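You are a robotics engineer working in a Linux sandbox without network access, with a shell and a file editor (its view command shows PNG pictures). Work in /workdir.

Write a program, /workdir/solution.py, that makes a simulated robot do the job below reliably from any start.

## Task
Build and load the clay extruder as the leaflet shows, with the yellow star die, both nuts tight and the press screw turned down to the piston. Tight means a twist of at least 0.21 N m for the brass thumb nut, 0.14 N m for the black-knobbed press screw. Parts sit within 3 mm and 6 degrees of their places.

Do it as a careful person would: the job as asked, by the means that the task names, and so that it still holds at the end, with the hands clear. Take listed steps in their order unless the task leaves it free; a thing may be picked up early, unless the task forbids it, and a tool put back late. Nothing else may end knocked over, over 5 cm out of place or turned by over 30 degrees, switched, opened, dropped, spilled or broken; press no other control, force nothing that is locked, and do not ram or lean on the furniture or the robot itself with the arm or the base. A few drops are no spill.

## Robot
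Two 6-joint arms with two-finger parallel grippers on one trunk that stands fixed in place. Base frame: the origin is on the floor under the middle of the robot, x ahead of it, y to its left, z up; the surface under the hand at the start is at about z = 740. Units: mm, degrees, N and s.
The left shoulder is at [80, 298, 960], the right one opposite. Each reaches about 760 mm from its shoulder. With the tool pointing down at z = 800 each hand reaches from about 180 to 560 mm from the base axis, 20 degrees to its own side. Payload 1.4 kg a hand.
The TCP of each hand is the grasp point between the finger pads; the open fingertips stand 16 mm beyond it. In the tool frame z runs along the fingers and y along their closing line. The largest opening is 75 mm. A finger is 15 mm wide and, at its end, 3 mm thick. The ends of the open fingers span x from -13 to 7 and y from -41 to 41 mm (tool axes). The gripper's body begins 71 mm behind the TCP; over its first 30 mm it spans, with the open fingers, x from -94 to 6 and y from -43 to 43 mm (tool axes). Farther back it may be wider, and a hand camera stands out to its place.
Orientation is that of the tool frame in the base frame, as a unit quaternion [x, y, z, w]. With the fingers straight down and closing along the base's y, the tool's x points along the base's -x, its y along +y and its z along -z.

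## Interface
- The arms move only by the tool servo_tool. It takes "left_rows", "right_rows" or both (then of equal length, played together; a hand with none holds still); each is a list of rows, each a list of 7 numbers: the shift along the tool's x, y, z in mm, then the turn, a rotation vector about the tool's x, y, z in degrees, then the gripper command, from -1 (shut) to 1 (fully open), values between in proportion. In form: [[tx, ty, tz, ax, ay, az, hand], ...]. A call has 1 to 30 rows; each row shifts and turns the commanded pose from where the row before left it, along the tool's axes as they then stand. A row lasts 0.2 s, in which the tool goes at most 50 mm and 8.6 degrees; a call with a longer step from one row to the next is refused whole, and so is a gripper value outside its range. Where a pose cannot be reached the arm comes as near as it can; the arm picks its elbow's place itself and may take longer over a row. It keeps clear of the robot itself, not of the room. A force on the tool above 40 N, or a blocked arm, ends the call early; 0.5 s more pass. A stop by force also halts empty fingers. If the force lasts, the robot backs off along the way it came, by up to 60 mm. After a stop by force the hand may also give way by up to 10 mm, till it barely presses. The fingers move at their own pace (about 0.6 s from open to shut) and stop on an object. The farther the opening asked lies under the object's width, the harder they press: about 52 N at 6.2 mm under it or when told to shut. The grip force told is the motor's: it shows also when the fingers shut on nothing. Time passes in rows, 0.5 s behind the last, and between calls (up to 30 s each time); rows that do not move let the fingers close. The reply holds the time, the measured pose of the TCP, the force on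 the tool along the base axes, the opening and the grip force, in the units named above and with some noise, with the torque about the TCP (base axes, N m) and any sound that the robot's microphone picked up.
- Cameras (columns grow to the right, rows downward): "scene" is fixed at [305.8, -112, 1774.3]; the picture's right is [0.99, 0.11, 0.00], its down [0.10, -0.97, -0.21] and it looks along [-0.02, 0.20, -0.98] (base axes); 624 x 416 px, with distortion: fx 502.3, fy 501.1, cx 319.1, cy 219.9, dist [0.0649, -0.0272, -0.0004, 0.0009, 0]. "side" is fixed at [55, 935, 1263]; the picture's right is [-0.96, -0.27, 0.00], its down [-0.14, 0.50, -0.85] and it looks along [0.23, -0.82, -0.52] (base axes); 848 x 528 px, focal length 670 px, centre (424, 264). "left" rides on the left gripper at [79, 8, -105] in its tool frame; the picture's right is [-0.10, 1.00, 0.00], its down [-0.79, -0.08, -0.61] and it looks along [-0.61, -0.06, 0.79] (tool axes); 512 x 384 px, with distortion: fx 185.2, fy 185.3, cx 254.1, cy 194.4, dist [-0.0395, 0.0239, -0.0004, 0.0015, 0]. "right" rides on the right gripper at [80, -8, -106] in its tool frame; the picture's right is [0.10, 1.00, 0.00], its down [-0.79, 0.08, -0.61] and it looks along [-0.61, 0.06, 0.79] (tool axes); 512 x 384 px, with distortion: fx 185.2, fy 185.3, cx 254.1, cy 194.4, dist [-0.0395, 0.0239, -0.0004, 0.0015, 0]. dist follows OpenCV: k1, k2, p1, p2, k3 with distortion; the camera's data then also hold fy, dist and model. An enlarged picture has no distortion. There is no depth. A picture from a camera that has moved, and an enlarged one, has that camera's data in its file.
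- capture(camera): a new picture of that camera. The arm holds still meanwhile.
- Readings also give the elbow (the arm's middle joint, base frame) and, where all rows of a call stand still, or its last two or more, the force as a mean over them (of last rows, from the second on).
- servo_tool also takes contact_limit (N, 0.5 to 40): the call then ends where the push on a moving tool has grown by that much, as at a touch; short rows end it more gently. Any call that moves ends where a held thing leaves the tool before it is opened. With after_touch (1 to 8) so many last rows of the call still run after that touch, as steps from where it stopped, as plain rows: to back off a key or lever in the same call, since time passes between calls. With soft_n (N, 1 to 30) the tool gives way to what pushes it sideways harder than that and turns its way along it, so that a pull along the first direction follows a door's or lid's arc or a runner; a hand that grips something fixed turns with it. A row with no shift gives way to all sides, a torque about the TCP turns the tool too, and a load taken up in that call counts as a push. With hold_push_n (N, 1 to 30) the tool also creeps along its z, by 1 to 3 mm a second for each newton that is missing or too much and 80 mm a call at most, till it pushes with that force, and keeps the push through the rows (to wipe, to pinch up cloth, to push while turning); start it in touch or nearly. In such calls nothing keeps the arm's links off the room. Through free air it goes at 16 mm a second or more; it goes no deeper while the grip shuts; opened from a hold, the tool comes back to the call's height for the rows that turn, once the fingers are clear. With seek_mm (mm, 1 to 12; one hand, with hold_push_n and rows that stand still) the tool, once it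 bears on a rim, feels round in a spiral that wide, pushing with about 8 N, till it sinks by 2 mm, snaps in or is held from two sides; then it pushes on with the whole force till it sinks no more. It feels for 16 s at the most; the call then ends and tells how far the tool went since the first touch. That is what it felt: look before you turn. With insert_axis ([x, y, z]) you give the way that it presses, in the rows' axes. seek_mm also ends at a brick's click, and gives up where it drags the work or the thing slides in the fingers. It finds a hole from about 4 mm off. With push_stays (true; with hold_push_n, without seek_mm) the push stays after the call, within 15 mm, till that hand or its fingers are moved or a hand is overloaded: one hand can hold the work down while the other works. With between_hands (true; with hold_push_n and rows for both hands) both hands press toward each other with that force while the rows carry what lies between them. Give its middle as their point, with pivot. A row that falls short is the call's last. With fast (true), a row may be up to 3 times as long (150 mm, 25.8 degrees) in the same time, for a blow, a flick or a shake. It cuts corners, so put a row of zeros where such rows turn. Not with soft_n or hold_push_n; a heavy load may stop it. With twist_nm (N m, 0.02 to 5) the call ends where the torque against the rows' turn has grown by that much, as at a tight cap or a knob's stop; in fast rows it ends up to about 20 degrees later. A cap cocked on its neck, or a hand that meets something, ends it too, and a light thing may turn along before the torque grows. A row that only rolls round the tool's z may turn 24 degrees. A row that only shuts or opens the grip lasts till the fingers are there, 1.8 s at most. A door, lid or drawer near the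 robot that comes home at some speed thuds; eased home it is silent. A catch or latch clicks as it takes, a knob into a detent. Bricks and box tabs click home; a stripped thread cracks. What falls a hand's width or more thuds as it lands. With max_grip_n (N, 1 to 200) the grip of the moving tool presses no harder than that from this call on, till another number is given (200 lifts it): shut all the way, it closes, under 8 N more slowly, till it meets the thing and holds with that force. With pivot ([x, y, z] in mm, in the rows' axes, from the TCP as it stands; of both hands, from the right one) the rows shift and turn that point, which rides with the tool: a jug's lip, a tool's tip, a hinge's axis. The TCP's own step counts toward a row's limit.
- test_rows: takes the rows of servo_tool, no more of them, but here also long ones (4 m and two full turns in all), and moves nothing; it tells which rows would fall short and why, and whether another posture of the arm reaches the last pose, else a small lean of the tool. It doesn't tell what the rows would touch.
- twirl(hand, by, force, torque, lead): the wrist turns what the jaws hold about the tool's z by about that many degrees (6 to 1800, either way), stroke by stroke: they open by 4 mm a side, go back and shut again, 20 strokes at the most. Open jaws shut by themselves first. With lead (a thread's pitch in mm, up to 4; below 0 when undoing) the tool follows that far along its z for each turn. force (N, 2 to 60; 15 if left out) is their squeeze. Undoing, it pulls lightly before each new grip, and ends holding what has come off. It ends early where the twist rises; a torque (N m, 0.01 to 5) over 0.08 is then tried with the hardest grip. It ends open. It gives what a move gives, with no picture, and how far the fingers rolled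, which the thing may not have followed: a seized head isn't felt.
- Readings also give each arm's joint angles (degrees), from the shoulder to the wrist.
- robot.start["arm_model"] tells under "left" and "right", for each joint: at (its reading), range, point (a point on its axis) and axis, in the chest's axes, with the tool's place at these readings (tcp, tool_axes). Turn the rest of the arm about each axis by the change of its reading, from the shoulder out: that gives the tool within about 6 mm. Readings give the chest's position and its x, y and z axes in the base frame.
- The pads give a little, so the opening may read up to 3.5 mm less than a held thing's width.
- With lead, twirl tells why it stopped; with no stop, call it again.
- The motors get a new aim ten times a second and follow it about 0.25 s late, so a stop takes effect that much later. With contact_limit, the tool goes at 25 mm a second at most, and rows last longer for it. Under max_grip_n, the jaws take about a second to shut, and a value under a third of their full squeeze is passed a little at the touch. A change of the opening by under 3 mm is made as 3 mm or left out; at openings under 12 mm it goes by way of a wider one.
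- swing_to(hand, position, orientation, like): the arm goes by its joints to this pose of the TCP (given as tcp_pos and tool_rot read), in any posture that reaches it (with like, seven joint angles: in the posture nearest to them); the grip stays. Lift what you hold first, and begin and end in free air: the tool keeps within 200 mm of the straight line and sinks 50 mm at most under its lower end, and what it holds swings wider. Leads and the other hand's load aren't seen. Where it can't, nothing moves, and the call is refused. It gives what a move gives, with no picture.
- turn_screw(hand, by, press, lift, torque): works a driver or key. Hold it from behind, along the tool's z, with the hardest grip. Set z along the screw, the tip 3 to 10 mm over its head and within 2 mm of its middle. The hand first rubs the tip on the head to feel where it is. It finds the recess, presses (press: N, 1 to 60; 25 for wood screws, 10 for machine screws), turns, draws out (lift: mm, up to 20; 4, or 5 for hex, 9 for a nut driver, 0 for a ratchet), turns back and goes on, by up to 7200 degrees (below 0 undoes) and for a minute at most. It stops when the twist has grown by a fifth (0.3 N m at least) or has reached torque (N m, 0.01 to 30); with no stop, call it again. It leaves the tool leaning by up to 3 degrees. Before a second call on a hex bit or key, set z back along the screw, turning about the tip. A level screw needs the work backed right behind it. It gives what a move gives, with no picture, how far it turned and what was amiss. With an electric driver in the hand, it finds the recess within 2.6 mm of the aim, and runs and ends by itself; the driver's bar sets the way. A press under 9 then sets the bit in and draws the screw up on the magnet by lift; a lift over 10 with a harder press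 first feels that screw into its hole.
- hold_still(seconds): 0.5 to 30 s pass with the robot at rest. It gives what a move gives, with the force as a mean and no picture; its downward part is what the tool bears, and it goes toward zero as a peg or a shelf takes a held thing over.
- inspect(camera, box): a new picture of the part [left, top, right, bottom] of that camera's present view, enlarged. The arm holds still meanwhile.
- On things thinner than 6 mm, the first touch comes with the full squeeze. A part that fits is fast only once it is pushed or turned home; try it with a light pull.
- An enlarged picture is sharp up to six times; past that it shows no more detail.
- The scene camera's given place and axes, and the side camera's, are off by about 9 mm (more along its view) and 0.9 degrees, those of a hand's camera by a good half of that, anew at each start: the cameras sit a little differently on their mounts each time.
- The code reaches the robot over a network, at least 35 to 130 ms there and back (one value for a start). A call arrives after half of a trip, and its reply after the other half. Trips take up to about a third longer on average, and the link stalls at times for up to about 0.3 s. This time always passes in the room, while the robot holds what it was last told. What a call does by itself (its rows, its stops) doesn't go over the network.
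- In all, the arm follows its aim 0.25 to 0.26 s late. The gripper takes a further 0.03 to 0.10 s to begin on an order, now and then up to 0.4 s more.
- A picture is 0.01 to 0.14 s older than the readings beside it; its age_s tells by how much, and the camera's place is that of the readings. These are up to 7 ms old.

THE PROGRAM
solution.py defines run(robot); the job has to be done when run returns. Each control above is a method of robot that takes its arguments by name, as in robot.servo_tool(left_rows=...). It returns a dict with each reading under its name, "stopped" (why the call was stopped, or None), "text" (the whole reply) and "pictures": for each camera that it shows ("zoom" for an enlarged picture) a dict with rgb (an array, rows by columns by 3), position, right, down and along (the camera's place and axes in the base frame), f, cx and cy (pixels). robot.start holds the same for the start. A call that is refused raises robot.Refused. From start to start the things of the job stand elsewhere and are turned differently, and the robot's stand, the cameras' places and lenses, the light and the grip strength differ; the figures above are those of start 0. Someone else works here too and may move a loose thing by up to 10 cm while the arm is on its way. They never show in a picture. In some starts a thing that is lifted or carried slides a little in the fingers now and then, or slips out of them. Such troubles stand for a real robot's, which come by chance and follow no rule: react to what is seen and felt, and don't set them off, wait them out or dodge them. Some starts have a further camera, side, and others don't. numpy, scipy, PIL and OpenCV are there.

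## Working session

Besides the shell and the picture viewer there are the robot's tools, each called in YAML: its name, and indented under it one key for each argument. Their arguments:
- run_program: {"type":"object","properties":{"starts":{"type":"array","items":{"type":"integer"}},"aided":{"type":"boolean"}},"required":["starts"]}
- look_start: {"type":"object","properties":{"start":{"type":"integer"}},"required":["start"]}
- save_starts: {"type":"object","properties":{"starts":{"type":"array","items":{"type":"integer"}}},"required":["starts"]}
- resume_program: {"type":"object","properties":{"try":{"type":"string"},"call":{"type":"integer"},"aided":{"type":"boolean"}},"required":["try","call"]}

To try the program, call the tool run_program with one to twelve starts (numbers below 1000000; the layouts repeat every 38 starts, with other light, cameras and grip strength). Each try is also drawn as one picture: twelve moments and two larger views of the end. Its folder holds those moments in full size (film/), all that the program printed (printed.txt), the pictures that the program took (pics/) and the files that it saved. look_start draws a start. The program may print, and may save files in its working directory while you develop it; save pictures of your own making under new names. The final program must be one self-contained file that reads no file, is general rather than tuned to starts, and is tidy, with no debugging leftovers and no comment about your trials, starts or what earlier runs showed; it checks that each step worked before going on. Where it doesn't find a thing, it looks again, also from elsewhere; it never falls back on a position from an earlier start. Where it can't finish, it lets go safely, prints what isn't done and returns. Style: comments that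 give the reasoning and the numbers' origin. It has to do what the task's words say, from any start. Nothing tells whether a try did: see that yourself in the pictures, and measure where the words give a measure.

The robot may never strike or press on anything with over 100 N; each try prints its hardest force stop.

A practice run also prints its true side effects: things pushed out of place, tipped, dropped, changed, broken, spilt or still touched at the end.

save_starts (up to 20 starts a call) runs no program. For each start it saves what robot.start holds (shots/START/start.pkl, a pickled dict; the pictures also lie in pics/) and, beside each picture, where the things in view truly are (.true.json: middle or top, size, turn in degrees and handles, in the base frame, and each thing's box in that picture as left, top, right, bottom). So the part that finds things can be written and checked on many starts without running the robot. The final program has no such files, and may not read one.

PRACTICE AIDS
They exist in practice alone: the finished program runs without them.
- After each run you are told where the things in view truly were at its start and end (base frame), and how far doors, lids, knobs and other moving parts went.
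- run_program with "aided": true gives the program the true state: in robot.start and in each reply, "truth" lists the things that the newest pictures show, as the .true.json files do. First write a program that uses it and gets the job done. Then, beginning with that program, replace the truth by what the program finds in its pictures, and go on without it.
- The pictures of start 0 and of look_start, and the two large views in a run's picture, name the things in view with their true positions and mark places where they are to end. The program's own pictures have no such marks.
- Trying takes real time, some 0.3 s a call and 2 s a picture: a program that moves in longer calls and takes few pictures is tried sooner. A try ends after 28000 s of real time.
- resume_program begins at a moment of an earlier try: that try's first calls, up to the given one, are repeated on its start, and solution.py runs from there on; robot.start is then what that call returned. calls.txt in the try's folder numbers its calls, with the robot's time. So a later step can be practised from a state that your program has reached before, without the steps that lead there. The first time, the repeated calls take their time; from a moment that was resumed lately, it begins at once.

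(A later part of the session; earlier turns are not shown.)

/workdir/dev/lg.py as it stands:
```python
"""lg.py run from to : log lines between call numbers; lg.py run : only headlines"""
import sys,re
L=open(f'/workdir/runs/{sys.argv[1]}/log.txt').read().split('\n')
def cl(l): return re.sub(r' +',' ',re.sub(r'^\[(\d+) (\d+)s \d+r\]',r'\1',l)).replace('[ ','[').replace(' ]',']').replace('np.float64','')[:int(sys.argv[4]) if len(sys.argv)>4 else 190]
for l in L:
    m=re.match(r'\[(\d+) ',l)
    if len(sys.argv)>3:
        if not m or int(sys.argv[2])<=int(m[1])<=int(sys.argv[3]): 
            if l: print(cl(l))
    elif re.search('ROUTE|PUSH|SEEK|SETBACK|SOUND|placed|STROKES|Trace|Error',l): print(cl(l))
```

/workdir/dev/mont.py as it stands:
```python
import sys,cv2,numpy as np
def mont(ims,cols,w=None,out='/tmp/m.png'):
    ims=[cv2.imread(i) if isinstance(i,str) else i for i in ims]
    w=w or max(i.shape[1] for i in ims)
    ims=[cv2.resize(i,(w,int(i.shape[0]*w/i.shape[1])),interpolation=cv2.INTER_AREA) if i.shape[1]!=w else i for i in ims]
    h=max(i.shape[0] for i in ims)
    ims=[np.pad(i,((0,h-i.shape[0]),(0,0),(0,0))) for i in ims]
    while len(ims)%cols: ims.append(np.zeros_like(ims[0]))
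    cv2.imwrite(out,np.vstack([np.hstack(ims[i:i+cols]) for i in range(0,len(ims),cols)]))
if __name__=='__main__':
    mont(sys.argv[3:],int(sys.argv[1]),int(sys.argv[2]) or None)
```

```bash
cd /workdir; python3 dev/lg.py 040_start43 106 300 170 | grep -v -E 'change|TEXT' | cut -c1-170 | head -120
```

```text
106 stand 0.72 336.3 [0.39 0.57 0.62 0.12 0.13 -0.1]
106 placed white tile 54.0 0.68 151.2 [-0.21 -0.22 -0.09 -0.09 0.05 -0.13]
110 CHECKPOINT white tile
112 ROUTE die holder left 9.25 58 [30.09 0. 18.49 0. 37.5 0.] [0.58 30.53 61.17] True
114 measure die holder 0.78 257.6 [0.96 -2.63 0.81] 0.34
115 settled 0 [-0.15 0.52 0.43 -0. -0.09 -0.]
117 settled 0 [-0.14 -0.38 -0.97 -0.17 0.33 -0.12]
118 gripped 58 57.8 [-0.41 0.34 0.91 -0.36 -0.05 -0.13]
123 hand 57.8 0.8 0.81 [-0.48 0.98 -0.41 -0.06 0.39 -0.21] choice 0 [0.8, 0.81] foot [-0.25 0.97 -0.49]
125 stand 0.76 35.8 [-0.3 -0.57 0.62 0.03 0.17 -0.18]
128 stand 0.69 336.4 [0.09 0.31 -0.04 0.14 0.14 -0.15]
129 seat [0.09 0.31 -0.04 0.14 0.14 -0.15] off [0. 0.]
131 settled 2 [0.7 -0.1 -1.75 0.58 0.24 0.1]
132 press [0. 0. -6.5] [0 0 0] foot [0.52 0. -2.15] turn [0.73 -0.02 0.1] [0.1 0.7 -1.1]
133 press [-2.5 -0. -1.] [-0.3 0. -2.5] foot [-0.51 -0.75 -9.12] turn [-0.05 -0.54 -0.27] [2.4 -1.7 -2.7]
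134 press [0. 0. -6.5] [0 0 0] foot [0.07 0.17 -2.75] turn [0.1 -0.12 -0.35] [-1.1 0.1 -1.5]
135 press [-1.5 -0.1 -1.] [-0.3 0. -2.5] foot [-0.24 -0.41 -3.52] turn [0.05 -0.11 -0.24] [-0.2 -0.2 -2.1]
136 lower 114.78 [0. 0.] [0.86 0.07 116.96] [-0.5 -0.1 -1.7]
137 lower 100.96 [0. 0.] [0.25 0.02 102.94] [0. 0.1 -2.]
138 lower 86.94 [0. 0.] [0.81 -0.17 90.24] [0. 0.4 -0.7]
139 lower 74.24 [0. 0.] [1.36 -0.62 76.2] [2. -0.8 -1.7]
140 lower 60.2 [0. 0.] [-0.63 -0.07 61.75] [0.9 -0.2 -1.5]
141 lower 45.75 [0. 0.] [0.77 -0.28 48.46] [-2.2 0.3 -0.9]
142 lower 42.0 [0. 0.] [-0.5 0. 48.4] [-2.4 1.7 2.4]
143 press [0. 0. -6.5] [0 0 0] foot [0.62 -0.05 -0.05] turn [0.59 -0.07 -0.05] [-0.7 0.4 -0.4]
144 press [-1.5 0.03 -1.] [-0.3 0. -2.5] foot [1.15 -1.11 0.58] turn [0.82 0.36 0.01] [3.1 -0.4 -0.8]
145 press [-1.5 0.67 -1.] [-0.8 0. -2.5] foot [0.99 0.16 0.49] turn [0.9 0.49 -0.18] [2.6 -0.6 -0.5]
146 press [-1.5 -0.1 -1.] [-1.3 0. -2.5] foot [0.72 -0.99 0.84] turn [0.57 0.36 -0.04] [4.5 -0.9 -0.5]
147 press [-1.5 0.59 -1.] [-1.8 0. -2.5] foot [0.29 0.87 0.97] turn [0.65 0.25 -0.22] [3.3 -1.6 0.6]
148 press [1.88 0.28 -1.] [1.74 0. -2.5] foot [0.78 -1.53 0.09] turn [0.62 -0.57 -0.] [-6.2 1.8 0.5]
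149 press [1.88 1.72 -1.] [2.25 0. -2.5] foot [0.37 -0.75 0.09] turn [1. -0.3 0.49] [0.3 1.7 0.3]
150 press [1.88 1.25 -1.] [2.75 0. -2.5] foot [0.84 -0.55 0.55] turn [0.45 -1.19 -0.96] [-6.7 1.1 1.1]
151 press [1.88 1.13 -1.] [3. 0. -2.5] foot [0.69 -0.97 0.22] turn [0.66 -0.78 0.09] [-0.2 1.6 0.6]
152 press [-2.25 1.38 -1.] [-2.2 0. -2.5] foot [-0.43 0.31 -0.01] turn [0.67 -0.11 -0.19] [2.6 -2.1 -1.2]
153 press [-2.25 0.61 -1.] [-2.7 0. -2.5] foot [0.56 0.99 0.64] turn [0.32 -0.32 -0.93] [-2.2 -2.5 0.4]
154 press [-2.25 0.2 -1.] [-3. 0. -2.5] foot [0.12 -0.06 0.15] turn [0.7 0.73 0.71] [5.2 -0.7 -2.1]
155 press [2.4 -0.77 -1.] [2.2 0. -2.5] foot [1.04 -0.84 0.47] turn [0.31 -0.68 -0.48] [-7.6 2.3 0.7]
156 press [2.4 -0.29 -1.] [2.7 0. -2.5] foot [0.06 -1.45 0.36] turn [0.4 -0.28 0.77] [0.9 2.4 0.2]
157 press [2.4 0.07 -1.] [3. 0. -2.5] foot [0.94 -1.49 0.25] turn [0.18 -1.38 -0.92] [-9.5 1.3 1.3]
158 press [-2.4 0.09 -1.] [-2.2 0. -2.5] foot [0.5 1.11 -0.14] turn [1.12 0.42 -0.08] [5. -1.1 -2.1]
159 press [-2.4 -1.47 -1.] [-2.7 0. -2.5] foot [1.07 -0.5 0.44] turn [0.32 0.31 -0.85] [-0.2 -0.9 0.1]
160 press [-2.4 -0.5 -1.] [-3. 0. -2.5] foot [0.77 -1.38 0.15] turn [0.57 1.2 0.9] [9.2 -1.5 -1.7]
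161 press [2.4 2.43 -1.] [2.2 0. -2.5] foot [1.57 0.37 0.51] turn [0.09 -0.15 -0.1] [-5.8 0.1 -0.2]
162 press [-2.4 1.38 -1.] [-1.68 0. -2.5] foot [0.32 0.03 -0.11] turn [0.72 0.09 -0.15] [4.6 -1.4 -0.1]
163 press [-2.4 1.58 -1.] [-2.18 0. -2.5] foot [0.82 0.42 0.41] turn [0.47 -0.05 -1.07] [0.4 -2.3 -0.6]
164 press [-2.4 1.35 -1.] [-2.68 0. -2.5] foot [-0.01 0.2 0.16] turn [0.86 1.05 0.56] [7.2 -1.1 -1.1]
165 press [-2.4 1.48 -1.] [-3. 0. -2.5] foot [-0.58 0.35 0.24] turn [0.44 -0.27 -0.34] [-0.2 -1.5 0.1]
166 press [2.4 -1.81 -1.] [2.2 0. -2.5] foot [0.5 -0.89 -0.08] turn [0.5 -0.86 -0.32] [-6.4 2.3 1.4]
167 press [2.4 -1.06 -1.] [2.7 0. -2.5] foot [-0.3 -0.83 -0.31] turn [0.73 -0.31 0.49] [-1.8 2.4 -0.4]
168 press [2.4 -1.1 -1.] [3. 0. -2.5] foot [0.47 -0.57 0.31] turn [0.12 -1.35 -1.2] [-6.1 2.8 1.1]
169 press [-2.4 -1.26 -1.] [-2.2 0. -2.5] foot [-0.44 0.32 -0.2] turn [0.68 0.05 -0.38] [2. -0.6 -0.3]
170 press [-2.4 -1.79 -1.] [-2.7 0. -2.5] foot [0.21 -0.45 0.45] turn [0.02 -0.09 -0.95] [0.9 0. 0.1]
171 press [-2.4 -1.33 -1.] [-3. 0. -2.5] foot [-0.08 -0.67 -0.37] turn [0.62 0.96 0.63] [6.4 -0.6 -1.1]
172 press [2.4 0.4 -1.] [2.2 0. -2.5] foot [0.96 -1.28 -0.01] turn [0.07 -0.58 -0.26] [-6.8 1.6 0.]
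173 press [2.4 0.77 -1.] [2.7 0. -2.5] foot [0.17 -2.82 -0.65] turn [0.52 -0.19 0.81] [-3.8 1.7 1.]
174 press [2.4 1.69 -1.] [3. 0. -2.5] foot [0.33 -0.36 -0.45] turn [0.27 -1.49 -1.02] [-9.5 0.3 0.5]
174 SETBACK the die holder jams
178 BLOCKED goal [-6.92 53.79 -29.92 -26.53 -38.93 98.79] q [-6.97 54.96 -28.64 -27.82 -36.82 99.1] command [-6.54 51.56 -30.7 -25.6 -40.86 98.14] lag [-0.07 -1.99 -0.89 
178 SETBACK something is in the left hand's way
198 SURVEY [('yoke', array([-29., -184., 0.]), 0), ('barrel', array([-85., 168., 0.]), 0), ('spacer', array([54., 160., 0.]), 0), ('spacer', array([54., 230., 0.]), 0), (
198 ROUTE die holder left 11.82 58 [-56.66 0. 15.69 0. -60. 0.] [0.38 56.83 57.78] True
202 measure die holder 0.16 151.6 [0.41 -2.86 1.94] 10.54
202 askew 0.59 190.0 [-3.51 -21.45 -35.4] 90.05
202 SETBACK the die holder is not where it was
215 SURVEY [('yoke', array([-29., -184., 0.]), 0), ('barrel', array([-85., 168., 0.]), 0), ('spacer', array([54., 160., 0.]), 0), ('spacer', array([54., 230., 0.]), 0), (
215 SETBACK no hand gets at the die holder
226 SURVEY [('yoke', array([-29., -184., 0.]), 0), ('barrel', array([-85., 168., 0.]), 0), ('spacer', array([54., 160., 0.]), 0), ('spacer', array([54., 230., 0.]), 0), (
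226 SETBACK no hand gets at the die holder
237 SURVEY [('yoke', array([-29., -184., 0.]), 0), ('barrel', array([-85., 168., 0.]), 0), ('spacer', array([54., 160., 0.]), 0), ('spacer', array([54., 230., 0.]), 0), (
237 SETBACK no hand gets at the die holder
248 SURVEY [('yoke', array([-29., -184., 0.]), 0), ('barrel', array([-85., 168., 0.]), 0), ('spacer', array([54., 160., 0.]), 0), ('spacer', array([54., 230., 0.]), 0), (
248 SETBACK no hand gets at the die holder
259 SURVEY [('yoke', array([-29., -184., 0.]), 0), ('barrel', array([-85., 168., 0.]), 0), ('spacer', array([54., 160., 0.]), 0), ('spacer', array([54., 230., 0.]), 0), (
259 SETBACK no hand gets at the die holder
270 SURVEY [('yoke', array([-29., -184., 0.]), 0), ('barrel', array([-85., 168., 0.]), 0), ('spacer', array([54., 160., 0.]), 0), ('spacer', array([54., 230., 0.]), 0), (
270 SETBACK no hand gets at the die holder
281 SURVEY [('yoke', array([-29., -184., 0.]), 0), ('barrel', array([-85., 168., 0.]), 0), ('spacer', array([54., 160., 0.]), 0), ('spacer', array([54., 230., 0.]), 0), (
281 SETBACK no hand gets at the die holder
281 END
```

```bash
cd /workdir/runs/040_start43; ls film | tr '\n' ' '; grep -E '^\[(17[4-9]|18|19|20[0-2])' log.txt | grep -v change | cut -c1-900 | grep -E 'SEEK|SURVEY|TEXT' | sed 's/array//g' | cut -c1-700; ls fits | grep -E '^0(128|129|202)' | grep jpg | tr '\n' ' '; ls pics | grep png | tail -75 | head -32 | tr '\n' ' '
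```

```text
00_0s.png 01_34s.png 02_53s.png 03_81s.png 04_100s.png 05_121s.png 06_142s.png 07_176s.png 08_209s.png 09_260s.png 10_317s.png 11_355s.png [198 271s 475r] SURVEY [('yoke', ([ -29., -184.,    0.]), 0), ('barrel', ([-85., 168.,   0.]), 0), ('spacer', ([ 54., 160.,   0.]), 0), ('spacer', ([ 54., 230.,   0.]), 0), ('clay slug', ([-39., 319.,   0.]), 0), ('yellow star die', ([-123.,  -75.,    0.]), 0), ('piston', ([-44., 420., -12.]), 0), ('thumb nut', ([  33., -312.,    0.]), 0), ('thumb nut', ([  88., -263.,    0.]), 0), ('die holder', ([-3.,  6., 97.]), 5), ('press screw', ([  76., -169.,    5.]), 75)] 4
0128_39_other.jpg 0202_41_holder.jpg 0202_42_holder.jpg 0202_43_holder.jpg 0202_44_holder.jpg 0202_45_holder.jpg 0202_46_holder.jpg 0202_47_holder.jpg 0202_48_holder.jpg 0202_49_holder.jpg 0202_50_holder.jpg 0202_51_holder.jpg 0202_52_holder.jpg 0202_53_holder.jpg 238_zoom.png 239_zoom.png 240_zoom.png 241_zoom.png 242_zoom.png 243_zoom.png 244_zoom.png 245_zoom.png 246_zoom.png 247_zoom.png 248_zoom.png 249_zoom.png 250_zoom.png 251_zoom.png 252_zoom.png 253_zoom.png 254_zoom.png 255_zoom.png 256_zoom.png 257_zoom.png 258_zoom.png 260_zoom.png 261_zoom.png 262_zoom.png 263_zoom.png 264_zoom.png 265_zoom.png 266_zoom.png 267_zoom.png 268_zoom.png 269_zoom.png 270_zoom.png 
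```

View /workdir/runs/040_start43/film.png

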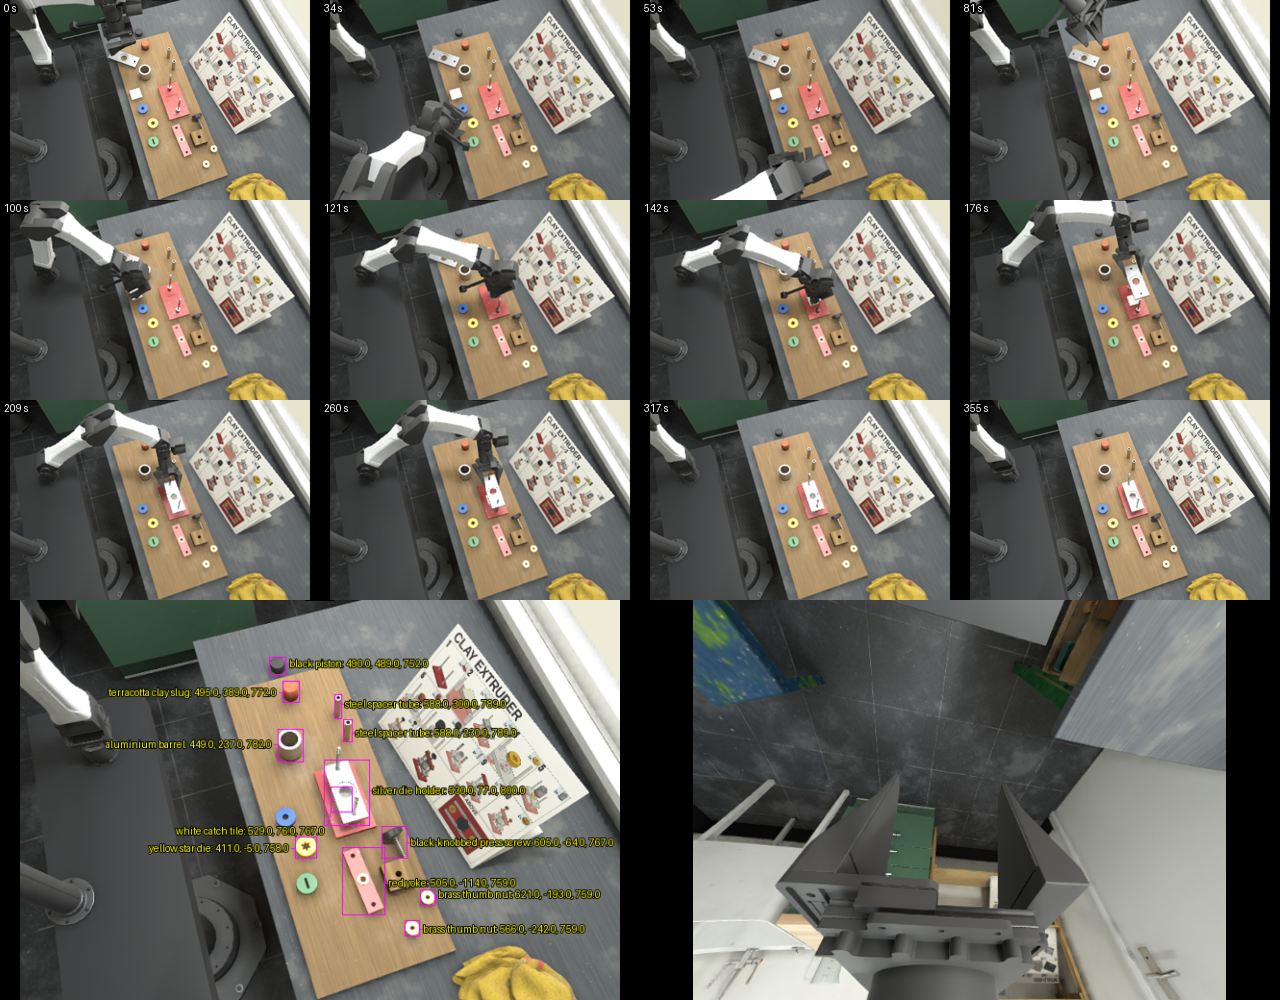

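```bash
cd /workdir/runs/040_start43; sed -n '142p;174p;178p;180p;186p' calls.txt; python3 - <<'E'
from PIL import Image
ims=[Image.open(f'film/{n}').convert('RGB') for n in ('08_209s.png','09_260s.png')]
print(ims[0].size)
w,h=ims[0].size
box=(int(w*.42),int(h*.05),int(w*.72),int(h*.65))
out=Image.new('RGB',(1280,850))
for i,im in enumerate(ims): out.paste(im.crop(box).resize((640,850),Image.LANCZOS),(640*i,0))
out.save('/tmp/m.png')
E
```

```text
142 207.5 s servo_tool
174 251.5 s servo_tool
178 257.8 s servo_tool
180 259.9 s servo_tool
186 266.7 s servo_tool
(640, 400)
```

View /tmp/m.png

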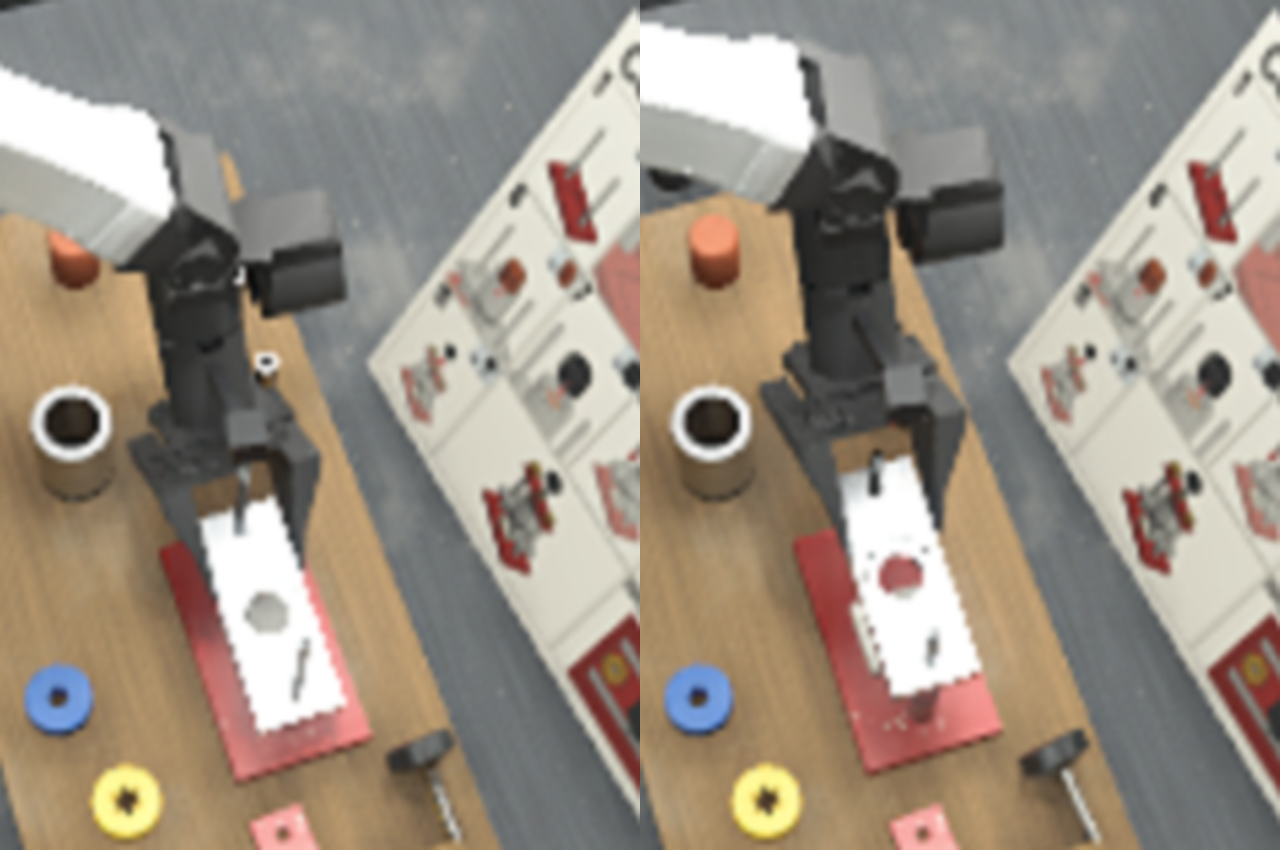

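```bash
cd /workdir; cat src/70_scene.py; sed -n 150,258p src/20_shapes.py
```

```text
# ------------------------------------------------------------ the scene camera

FIXED_CAMERA = spread(9, .9)    # how far it is from its given place, by the task's figures


def top_view(view, camera, height, low, high, step):
    """The picture redrawn on a level plane; rows run along x and columns along y."""
    x, y = np.meshgrid(np.arange(low[0], high[0], step), np.arange(low[1], high[1], step), indexing="ij")
    pixels = view.project(apply(inv(camera), np.stack([x, y, 0 * x + height], -1)))
    return view.sample(view.rgb, pixels), view.shows(pixels)


def board_fits(robot, name):
    """Ways to fit the bench to a fixed camera's picture: each a score and the stand's pose in the base frame."""
    view = zoom(robot, name)
    given = camera_place(robot.start["pictures"][name])
    height = 740 - TABLE    # the task gives the table's height
    image, shown = top_view(view, given, height, (100, -700), (900, 700), 4)
    hue, saturation, _ = cv2.split(cv2.cvtColor(image, cv2.COLOR_RGB2HSV))
    for least in (45, 25, 80):      # how strongly the wood is coloured depends on the light
        wood = ((hue > 6) & (hue < 23) & (saturation > least) & shown).astype(np.uint8)
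        wood = cv2.morphologyEx(wood, cv2.MORPH_OPEN, np.ones((7, 7)))
        outlines = cv2.findContours(wood, cv2.RETR_EXTERNAL, cv2.CHAIN_APPROX_SIMPLE)[0]
        for outline in sorted(outlines, key=cv2.contourArea)[-1:]:
            corners = cv2.boxPoints(cv2.minAreaRect(outline))[:, ::-1] * 4 + (100, -700)
            across, along = sorted((corners[1] - corners[0], corners[2] - corners[1]), key=norm)
            middle = shift(*corners.mean(0), height) @ Rz(np.degrees(np.arctan2(*across[::-1])))
            unseen = BOARD.high[1] - norm(along) / 2    # either end may lie outside the picture
            for y, flip in product((0, unseen, -unseen) if abs(unseen) > 8 else (0,), (0, 180)):
                stand = middle @ shift(y=y) @ Rz(flip) @ shift(-BOARD.middle[0])
                sight = Sight([view], inv(stand) @ given, FIXED_CAMERA, [])
                found = sight.find(BENCH, np.eye(4), spread(8, 12, 5, .1, .1, 1), wide=True)
                stand = stand @ found.pose
                # The whole bench has some 440 edge points; a few fit anywhere.
                yield found.score * min(found.count / 300, 1), shift(*stand[:2, 3], height) @ Rz(heading(stand))


def find_bench(robot):
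    """The scene camera's pose and the robot's base frame, both in the stand's frame.

    A true fit scores about 0.7; with the board end for end, up to 0.6.
    """
    fits = []
    for name in ("scene", "side", "scene"):
        if name in robot.start["pictures"] and not any(score > .62 for score, _ in fits):
            fits += board_fits(robot, name)
    for stand in best(fits, 1):
        camera = inv(stand) @ camera_place(robot.start["pictures"]["scene"])
        found = Sight([zoom(robot, "scene")], camera, 2 * FIXED_CAMERA, []).find_camera(wide=True)
        say('SCENE', found.score, [round(float(score), 2) for score, _ in fits])
        if found.score > .35:
            return found.pose, inv(stand)
    raise Setback("the stand is not in view")


def within(colours, ranges):
    return np.any([((colours > low) & (colours < high)).all(-1) for low, high in ranges], 0)


class Survey:
    """The bench as the scene camera shows it in enlarged tiles, joined into one top view."""

    LOW, HIGH, STEP, LEVEL = np.array([-225, -555]), np.array([320, 555]), 1.5, 8
    WOOD = (.19, -.27, 0)       # the board's colour in white light

    def __init__(self, views, camera, stand):
        self.views, self.camera, self.stand = views, camera, stand
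        drawn = [top_view(v, camera, self.LEVEL, self.LOW, self.HIGH, self.STEP) for v in views]
        whole, self.shown = drawn[0]
        self.image, glare = whole.astype(np.float32), whole.max(2) > 250
        for tile, shown in drawn[1:]:       # each tile has its own exposure
            if shown.any():
                self.image[shown] = tile[shown] * np.median((whole[shown, 1] + 1.) / (tile[shown, 1] + 1.))
                glare[shown] = tile[shown].max(1) > 250
        cells = np.indices(self.shown.shape).transpose(1, 2, 0)
        self.points = np.dstack([self.LOW + self.STEP * cells, np.full(self.shown.shape, self.LEVEL)])
        self.board = ((self.points > BOARD.low) & (self.points < BOARD.high))[..., :2].all(-1)
        # A colour is the logarithms of red over green, of blue over green and of the brightness.
        logs = np.log(self.image + 8)
        colours = np.dstack([logs[..., ::2] - logs[..., 1:2], logs.max(2)])
        self.colours = colours - np.median(colours[self.board & self.shown], 0) + self.WOOD
        self.colours[glare, 2] = 1
        self.spots = self.find_rings() + self.find_darkest()

    def mask(self, colour):
        return within(self.colours, colour) & self.shown

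    def blobs(self, mask, least):
        """The outlines of those patches of the mask that are at least so long."""
        mask = cv2.morphologyEx(mask.astype(np.uint8), cv2.MORPH_OPEN, np.ones((3, 3)))
        outlines = cv2.findContours(mask, cv2.RETR_EXTERNAL, cv2.CHAIN_APPROX_NONE)[0]
        return [self.points[o[:, 0, 1], o[:, 0, 0]] for o in sorted(outlines, key=cv2.contourArea, reverse=True)
                if min(cv2.minAreaRect(o)[1]) * self.STEP > 20 and max(cv2.minAreaRect(o)[1]) * self.STEP > least]

    def find_rings(self):
        """Places that are ringed by an outline of a part's size."""
        tone = np.sqrt(cv2.GaussianBlur(self.image, (0, 0), .7) + 10)
        gx, gy = (cv2.Sobel(tone, cv2.CV_32F, *d) / 4 for d in ((1, 0), (0, 1)))
        share = self.shown / ((gx * gx + gy * gy).sum(2) + .6)
        even, odd = (gx * gx - gy * gy).sum(2) * share, 2 * (gx * gy).sum(2) * share
        v, u = np.mgrid[-26:27, -26:27]
        angle, ringed = 2 * np.arctan2(v, u), 0
        for radius in (8, 14, 19, 25):
            ring = np.exp(-.5 * ((np.hypot(u, v) * self.STEP - radius) / 3) ** 2)
            ring /= ring.sum()
            ringed = np.maximum(ringed, cv2.filter2D(even, -1, ring * np.cos(angle))
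                                + cv2.filter2D(odd, -1, ring * np.sin(angle)))
        peaks = (ringed == cv2.dilate(ringed, np.ones((15, 15)))) & (ringed > .24) & self.shown
        return list(self.points[peaks])

    def find_darkest(self):
        """The middles of the darkest patches that are as wide as the knob's edge."""
        dark = np.where(self.mask(DULL), -self.colours[..., 2], 0).astype(np.float32)
        dark = cv2.GaussianBlur(cv2.morphologyEx(dark, cv2.MORPH_OPEN, np.ones((6, 6))), (0, 0), 4)
        dark -= .5 * cv2.GaussianBlur(dark, (0, 0), 16)
        peaks = (dark == cv2.dilate(dark, np.ones((21, 21)))) & (dark > .2) & self.mask(BLACK)
        return list(self.points[peaks][np.argsort(-dark[peaks])[:8]])

    def along_sight(self, points, height):
        eye = self.camera[:3, 3]
        return eye + (points - eye) * (eye[2] - height) / (eye[2] - points[..., 2:])

    def claim(self, thing, lowest=TABLE, margin=1):
        """Drops the spots that a known thing accounts for."""
        heights = np.arange(lowest, apply(thing.place, thing.shape.corners)[:, 2].max() + 3, 3)[:, None]
        self.spots = [s for s in self.spots if thing.distance(self.along_sight(s, heights)).min() > margin]

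    def share(self, colour, points):
        """How many of the points show that colour."""
        cells = np.round((self.along_sight(points, self.LEVEL)[:, :2] - self.LOW) / self.STEP).astype(int)
        return within(self.colours[tuple(np.clip(cells, 0, np.array(self.shown.shape) - 1).T)], colour).mean()

    def sight(self, spot, hiders=()):
        seen = apply(inv(self.camera), spot)
        view = min(self.views[1:], key=lambda v: (abs(v.project(seen) - v.size / 2) - v.size / 2).max() / v.f)
        return Sight([view], self.camera, spread(.1, .02), hiders)

    def find_part(self, kind, colour, spots, lies, hiders, others):
        """The likeliest fit of a part that lies in one of these ways, or None."""
        fits = []
        for spot in spots:
            if self.share(colour, spot + kind.disc) > .2:
                found = locate(self.sight(spot, hiders), kind, spot, lies, self.stand)
                inside = apply(found.pose, kind.inside)
                if self.share(colour, inside) > .4 and all((t.distance(inside) < 0).mean() < .1 for t in others):
                    fits.append(found)
        return max(fits, key=evidence, default=None)

    def find_parts(self, kinds, hiders):
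        """Most parts stand upright and are found at once. The rest are sought at spots that seemed
        accounted for, then in any colour since glare may bleach them, and last in any position."""
        parts, left, all_spots = [], sorted(kinds, key=lambda kind: -kind.shape.reach), self.spots
        for way, enough in (("upright", .55), ("any spot", .6), ("any colour", .6), ("any position", .33)):
            for kind in [k for k in left if k is not SCREW or way == "any position"]:
                found = self.find_part(kind, ANY if way == "any colour" else kind.colour,
                                       all_spots if way == "any spot" else self.spots,
                                       [T for T in kind.lies if lean(T) < 1 or way == "any position"],
                                       hiders, hiders + parts)
                if found and found.score > enough:
                    parts.append(Part(kind, found.pose))
                    self.claim(parts[-1])
                    left.remove(kind)
        return parts

    def find_clutter(self):
        """The leaflet, the dies of other colours, and a box round each heap of cloth."""
        clutter = []
        for points in self.blobs(self.mask([((-9, -9, -9), (9, -.16, 9))]) & ~self.board, 80):
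            half, middle = np.ptp(points, axis=0)[:2] / 2, (points.min(0) + points.max(0))[:2] / 2
            clutter.append(Thing(Shape(Box(*half + 8, TABLE, 120)).rectangle(*half / 2, 0), shift(*middle)))
        for points in self.blobs(self.mask([((-9, -9, -.5), (-.17, 0, 9)), ((-9, .09, -.5), (-.07, 9, 9))]), 35):
            clutter.append(Thing(DIE.shape, shift(*points.mean(0)[:2])))
        for points in self.blobs(self.mask([((-.2, -.2, -.1), (.2, .2, 9))]) & ~self.board, 250)[:1]:
            foot = points[points[:, 0] < points[:, 0].min() + 80]
            guess = shift(foot[:, 0].min() + 20, foot[:, 1].min() / 2 + foot[:, 1].max() / 2, TABLE) @ LEAFLET_LEAN
            sight = Sight(self.views[:1], self.camera, spread(.1, .02), [])
            cov = carried(spread(15, 20, .5, .1, .5, 6), inv(LEAFLET_LEAN))
            clutter.append(Thing(LEAFLET, sight.find(LEAFLET, guess, cov, wide=True).pose))
        return clutter

    def __init__(self, *things):
        self.members = [(thing.shape, inv(things[0].place) @ thing.place) for thing in things]
        self.middle, self.reach = things[0].shape.middle, things[0].shape.reach

    def edges(self, eye):
        rows = [(shape.edges(apply(inv(at), eye)), at) for shape, at in self.members]
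        return np.vstack([np.c_[apply(at, e[:, :3]), e[:, 3:6] @ at[:3, :3].T, e[:, 6]] for e, at in rows])

    def hides(self, points, eye):
        return np.any([shape.hides(apply(inv(at), points), apply(inv(at), eye)) for shape, at in self.members], 0)


# All sizes below were measured by fitting these models to enlarged pictures.
TABLE = -12                     # the board is 12 thick
BOARD = Box(150, 380, TABLE, 0, x=-45)
BLOCK = Box(30, 30, 0, 30, x=45, y=-200)
RODS, ROD_TOP, ROD_NECK = (57, -57), 151.1, 134.3     # a rod is thinner above its neck


def stand_shape():
    posts = [Cylinder(r, z0, z1, y=y) for y in RODS for r, z0, z1 in ((8.9, 12, 42), (3.8, 42, 151))]
    s = Shape(Box(48, 85, 0, 12), *posts)
    s.rectangle(48, 85, 12).rectangle(48, 85, 0, weight=.3).rectangle(26, 26, 12, weight=.5)
    for y in RODS:
        s.circle(9, 42, y=y).wall(9, 17, 42, y=y, weight=.3)
        s.wall(3.9, 42, 137, y=y).wall(3.9, 137, 149, y=y).circle(3.05, ROD_TOP, y=y, weight=.5)
    return s


def bench_shape():
    """The board with its wooden block, and the stand where it is at the start."""
    stand = stand_shape()
    s = Shape(BLOCK, *stand.solids)
    s.fixed, s.walls = stand.fixed, stand.walls
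    s.rectangle(150, 380, 0, x=-45, weight=.7)
    return s.rectangle(30, 30, 30, 45, -200, weight=.5).circle(6.45, 30, 45, -200)


def tile_shape():
    s = Shape(Box(24.9, 24.9, .9, 11.1), Box(24.1, 24.1, 0, 12))      # its edges are rounded
    for half, z in ((24.1, 0), (24.9, .9), (24.9, 11.1), (24.1, 12)):
        s.rectangle(half, half, z, weight=.7)
    return s


def holder_shape():
    s = Shape(Box(72, 29, 0, 12), holes=(Cylinder(23.7, 8, 12), Cylinder(15, 0, 8)))
    s.rectangle(72, 29, 12).rectangle(72, 29, 0, weight=.4)
    s.circle(23.7, 12).circle(23.7, 8, weight=.4).circle(15, 8).circle(15, 0, weight=.4)
    for x in RODS:
        s.circle(4.7, 12, x).circle(4.7, 0, x)
    return s


def puck_shape(radius, height, inset, rise):
    """A cylinder whose rims are chamfered by inset and rise."""
    s = Shape(Cylinder(radius, rise, height - rise), Cylinder(radius - inset, 0, rise),
              Cylinder(radius - inset, height - rise, height))
    for face, rim in ((0, rise), (height, height - rise)):
        s.circle(radius - inset, face, weight=.7).circle(radius, rim, weight=.7)
    return s.wall(radius, rise, height - rise)


def barrel_shape():
    s = Shape(Cylinder(27.5, 0, 60), holes=(Cylinder(20, 9, 60), Cylinder(23.7, 0, 9)))
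    s.circle(27.5, 60).circle(20, 60).wall(27.5, 9, 60).circle(27.8, 8.1).circle(27.8, 2.1)
    return s.circle(27.5, 0, weight=.4).circle(23.7, 0)


def spacer_shape():
    s = Shape(Cylinder(7.8, 0, 74)).wall(7.8, 0, 74)
    return s.circle(7.8, 74).circle(4.3, 74).circle(7.8, 0).circle(4.3, 0)


def yoke_shape():
    s = Shape(Box(72, 18, 0, 10), Cylinder(12.7, 10, 15))
    s.rectangle(72, 18, 10).rectangle(72, 18, 0, weight=.4)
    s.circle(12.7, 15).circle(12.7, 10, weight=.5).circle(6.3, 15).circle(6.3, 0)
    for x in RODS:
        s.circle(4.55, 10, x).circle(4.55, 0, x)
    return s


def nut_shape():
    s = Shape(Cylinder(14.5, 5, 15), Cylinder(7.5, 0, 5)).wall(14.5, 5, 15).wall(7.5, 0, 5)
    s.circle(14.5, 15).circle(14.5, 5, weight=.6).circle(4.25, 15)
    return s.circle(7.5, 0).circle(7.5, 5).circle(4.7, 0)


def screw_shape():
    s = Shape(Cylinder(20.5, 57.7, 72), Cylinder(5, 0, 53), Cylinder(11, 53, 57.7))
    s.wall(5.4, 2, 52).circle(3.7, 0, weight=.3).circle(9, 53.2, weight=.3).wall(22.3, 57.7, 69.5)
    a = np.arange(60) * np.pi / 30
    out, along = np.c_[np.cos(a), np.sin(a), 0 * a], np.c_[-np.sin(a), np.cos(a), 0 * a]
    for z in 3.3 + 4 * np.arange(12):       # the thread's crests
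        s.curve(5.5 * out[::6] + (0, 0, z), along[::6], .7)
    for z, radius, face in ((72, 18.7, 1), (69.5, 21.7, 1), (57.7, 21.7, -1)):      # the six-lobed knob
        s.rim((radius + 1.3 * np.cos(6 * a))[:, None] * out + (0, 0, z), face)
    return s


STAND, BENCH = stand_shape(), bench_shape()
GROUND = Thing(Shape(BOARD, Box(900, 900, TABLE - 50, TABLE)))
# The leaflet is an A3 card that leans back by 30 degrees; its origin is the middle of its foot.
LEAFLET = Shape(Box(152, 210, -6, 0, x=152)).rectangle(152, 210, 0, x=152)
LEAFLET_LEAN = Ry(-60.3)
# The slab that the arms stand on, in the robot's base frame.
PLATFORM = Shape(Box(121, 435, 790, 862, x=40))
```

```bash
cd /workdir; for s in 52 45 40; do echo == $s; python3 dev/lg.py 040_start$s 0 9999 200 | grep -E 'die|tile' | grep -v -E 'change|SURVEY|holder' | cut -c1-150 | head -24; done
```

```text
== 52
66 ROUTE white tile left 4.92 50 [-3.83 0. 21.42 0. -22.5 0.] [-3.83 0. 31.42] True
68 measure white tile 0.7 84.0 [-0.2 -1.68 0.81] 0.36
101 placed white tile 52.9 0.72 168.0 [-1.29 -0.22 1.29 0.13 2.9 -0.22]
101 SETBACK the white tile does not sit right
122 placed white tile 52.9 0.7 184.8 [-1.11 -0.4 0.39 -0.2 0.73 -0.36]
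122 CHECKPOINT white tile
167 ROUTE yellow star die left 4.64 46 [-3.83 0. 23.12 0. -22.5 0.] [-3.64 0.17 73.42] True
169 measure yellow star die 0.56 97.7 [-0.42 -1.52 0.42] 0.17
169 SETBACK the yellow star die is not where it was
181 ROUTE yellow star die left 4.77 46 [-3.83 0. 23.12 0. -22.5 0.] [-3.64 0.17 73.42] True
183 measure yellow star die 0.5 97.7 [-0.85 -1.47 0.28] 0.2
183 SETBACK the yellow star die is not where it was
195 ROUTE yellow star die left 4.64 46 [-3.83 0. 23.12 0. -22.5 0.] [-3.64 0.17 73.42] True
197 measure yellow star die 0.68 97.7 [0.16 -1.21 0.32] 0.19
197 SETBACK the yellow star die is not where it was
214 ROUTE yellow star die left 4.75 46 [-3.83 0. 23.12 0. -22.5 0.] [-3.64 0.17 73.42] True
216 measure yellow star die 0.72 97.0 [0.33 -1.75 0.31] 0.12
216 SETBACK the yellow star die is not where it was
233 ROUTE yellow star die left 4.65 46 [-3.83 0. 23.12 0. -22.5 0.] [-3.64 0.17 73.42] True
235 measure yellow star die 0.74 97.0 [0.28 -0.25 0.47] 0.17
271 placed yellow star die 50.4 0.66 164.6 [0.02 0.73 0.65 -0.09 -0.11 0.05]
274 CHECKPOINT yellow star die
== 45
66 ROUTE white tile left 5.15 50 [-3.83 0. 21.42 0. -22.5 0.] [-3.83 0. 31.42] True
68 measure white tile 0.74 84.0 [0.34 -1.27 0.77] 0.27
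108 placed white tile 53.9 0.68 151.2 [-0.11 -0.26 0.28 -0.08 -0.05 -0.21]
112 CHECKPOINT white tile
166 ROUTE yellow star die left 4.94 46 [-3.83 0. 23.12 0. -22.5 0.] [-2.51 -0.85 72.66] True
168 measure yellow star die 0.04 96.3 [-3.14 -4.36 -0.1] 0.11
168 SETBACK the yellow star die is not where it was
185 ROUTE yellow star die left 4.94 46 [-3.83 0. 23.12 0. -22.5 0.] [-2.51 -0.85 72.66] True
187 measure yellow star die 0.79 97.0 [0.02 -1.36 0.56] 0.03
224 placed yellow star die 48.7 0.69 170.2 [0.81 0.18 -0.12 0.04 -0.52 0.27]
227 CHECKPOINT yellow star die
== 40
66 ROUTE white tile left 4.54 50 [-1.31 0. 20.89 0. -7.5 0.] [-1.31 0. 30.89] True
68 measure white tile 0.71 84.0 [1.1 -0.29 0.92] 0.52
104 placed white tile 52.9 0.58 168.0 [-0.59 -0.07 0.46 -0. -0.12 -0.13]
108 CHECKPOINT white tile
170 ROUTE yellow star die left 4.15 46 [-1.31 0. 22.59 0. -7.5 0.] [0.37 0.44 72.96] True
172 measure yellow star die 0.07 87.2 [7.49 10.21 0.04] 0.18
172 SETBACK the yellow star die is not where it was
190 ROUTE yellow star die left 4.23 46 [-2.59 0. 23. 0. -15. 0.] [-0.91 0.43 73.37] True
192 measure yellow star die 0.74 94.2 [1.59 1.06 0.73] 0.09
225 placed yellow star die 50.4 0.6 188.4 [0.87 -0.31 -0.09 0.25 -0.25 0.16]
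228 CHECKPOINT yellow star die
```

```bash
cd /workdir/runs; python3 /workdir/dev/mont.py 3 426 $(ls 040_start52/fits/0169_*die.jpg | head -1) $(ls 040_start52/fits/0216_*die.jpg | head -1) $(ls 040_start52/fits/0235_*die.jpg | head -1) $(ls 040_start45/fits/0168_*die.jpg | head -1) $(ls 040_start40/fits/0172_*die.jpg | head -1) $(ls 040_start52/fits/0122_*tile.jpg | head -1); python3 /workdir/dev/lg.py 040_start52 72 122 160 | grep -v -E 'change|SURVEY' | cut -c1-160; for s in 40 45; do python3 /workdir/dev/lg.py 040_start$s 0 190 900 | grep -E 'SURVEY' | grep -o "'yellow star die', array([^)]*)"; done
```

```text
72 gripped 50 48.9 [-0.18 1.13 1.05 -0.12 -0.16 -0.08]
77 hand 48.9 0.31 0.3 [-0.34 -0.72 -0.17 0.06 -0.93 -0.2] choice 0 [0.31, 0.3] foot [-0.7 -0.76 -0.1]
79 stand 0.71 545.2 [0.06 -0.22 0.34 -0.14 -0.05 -0.07]
79 seat [0.06 -0.22 0.34 -0.14 -0.05 -0.07] off [0. 0.]
80 settled 1 [-0.21 0.69 -0.12 -0.16 0.33 0.14]
87 hand 48.9 0.48 0.48 [-0.46 -0.61 -0.24 -0.15 -0.92 -0.31] choice 0 [0.48, 0.48] foot [-0.11 0.19 -0.07]
89 stand 0.66 376.9 [-0.27 -1.12 0.53 -0.01 -0.13 -0.25]
89 seat [-0.27 -1.12 0.53 -0.01 -0.13 -0.25] off [0. 0.]
92 settled 3 [0.82 -0.04 3.37 0.12 -0.33 -0.15]
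93 press [-4.5 0. -5.] [0 0 0] foot [-1.46 -0.06 1.05] turn [0.4 0.65 -0.22] [1. 0.3 0.8]
94 press [2.5 0.04 -1.] [0.6 0. -2.5] foot [-0.55 0.21 -0.13] turn [-0.09 -0.55 0.19] [-5.9 1.7 2.7]
95 lower 10.0 [0. 0.] [-0.44 0.27 12.] [0.1 -0.7 3.3]
101 stand 0.68 332.2 [0.22 -0.16 0.34 -0.03 0.02 -0.03]
101 placed white tile 52.9 0.72 168.0 [-1.29 -0.22 1.29 0.13 2.9 -0.22]
101 SETBACK the white tile does not sit right
122 stand 0.68 475.6 [-0.47 -1.07 0.39 -0.06 0.03 -0.17]
122 placed white tile 52.9 0.7 184.8 [-1.11 -0.4 0.39 -0.2 0.73 -0.36]
122 CHECKPOINT white tile
'yellow star die', array([-146., -75., 0.])
'yellow star die', array([-146., -75., 0.])
'yellow star die', array([-91., -40., 0.])
'yellow star die', array([-146., -75., 0.])
'yellow star die', array([-146., -75., 0.])
'yellow star die', array([-90., -30., 0.])
```

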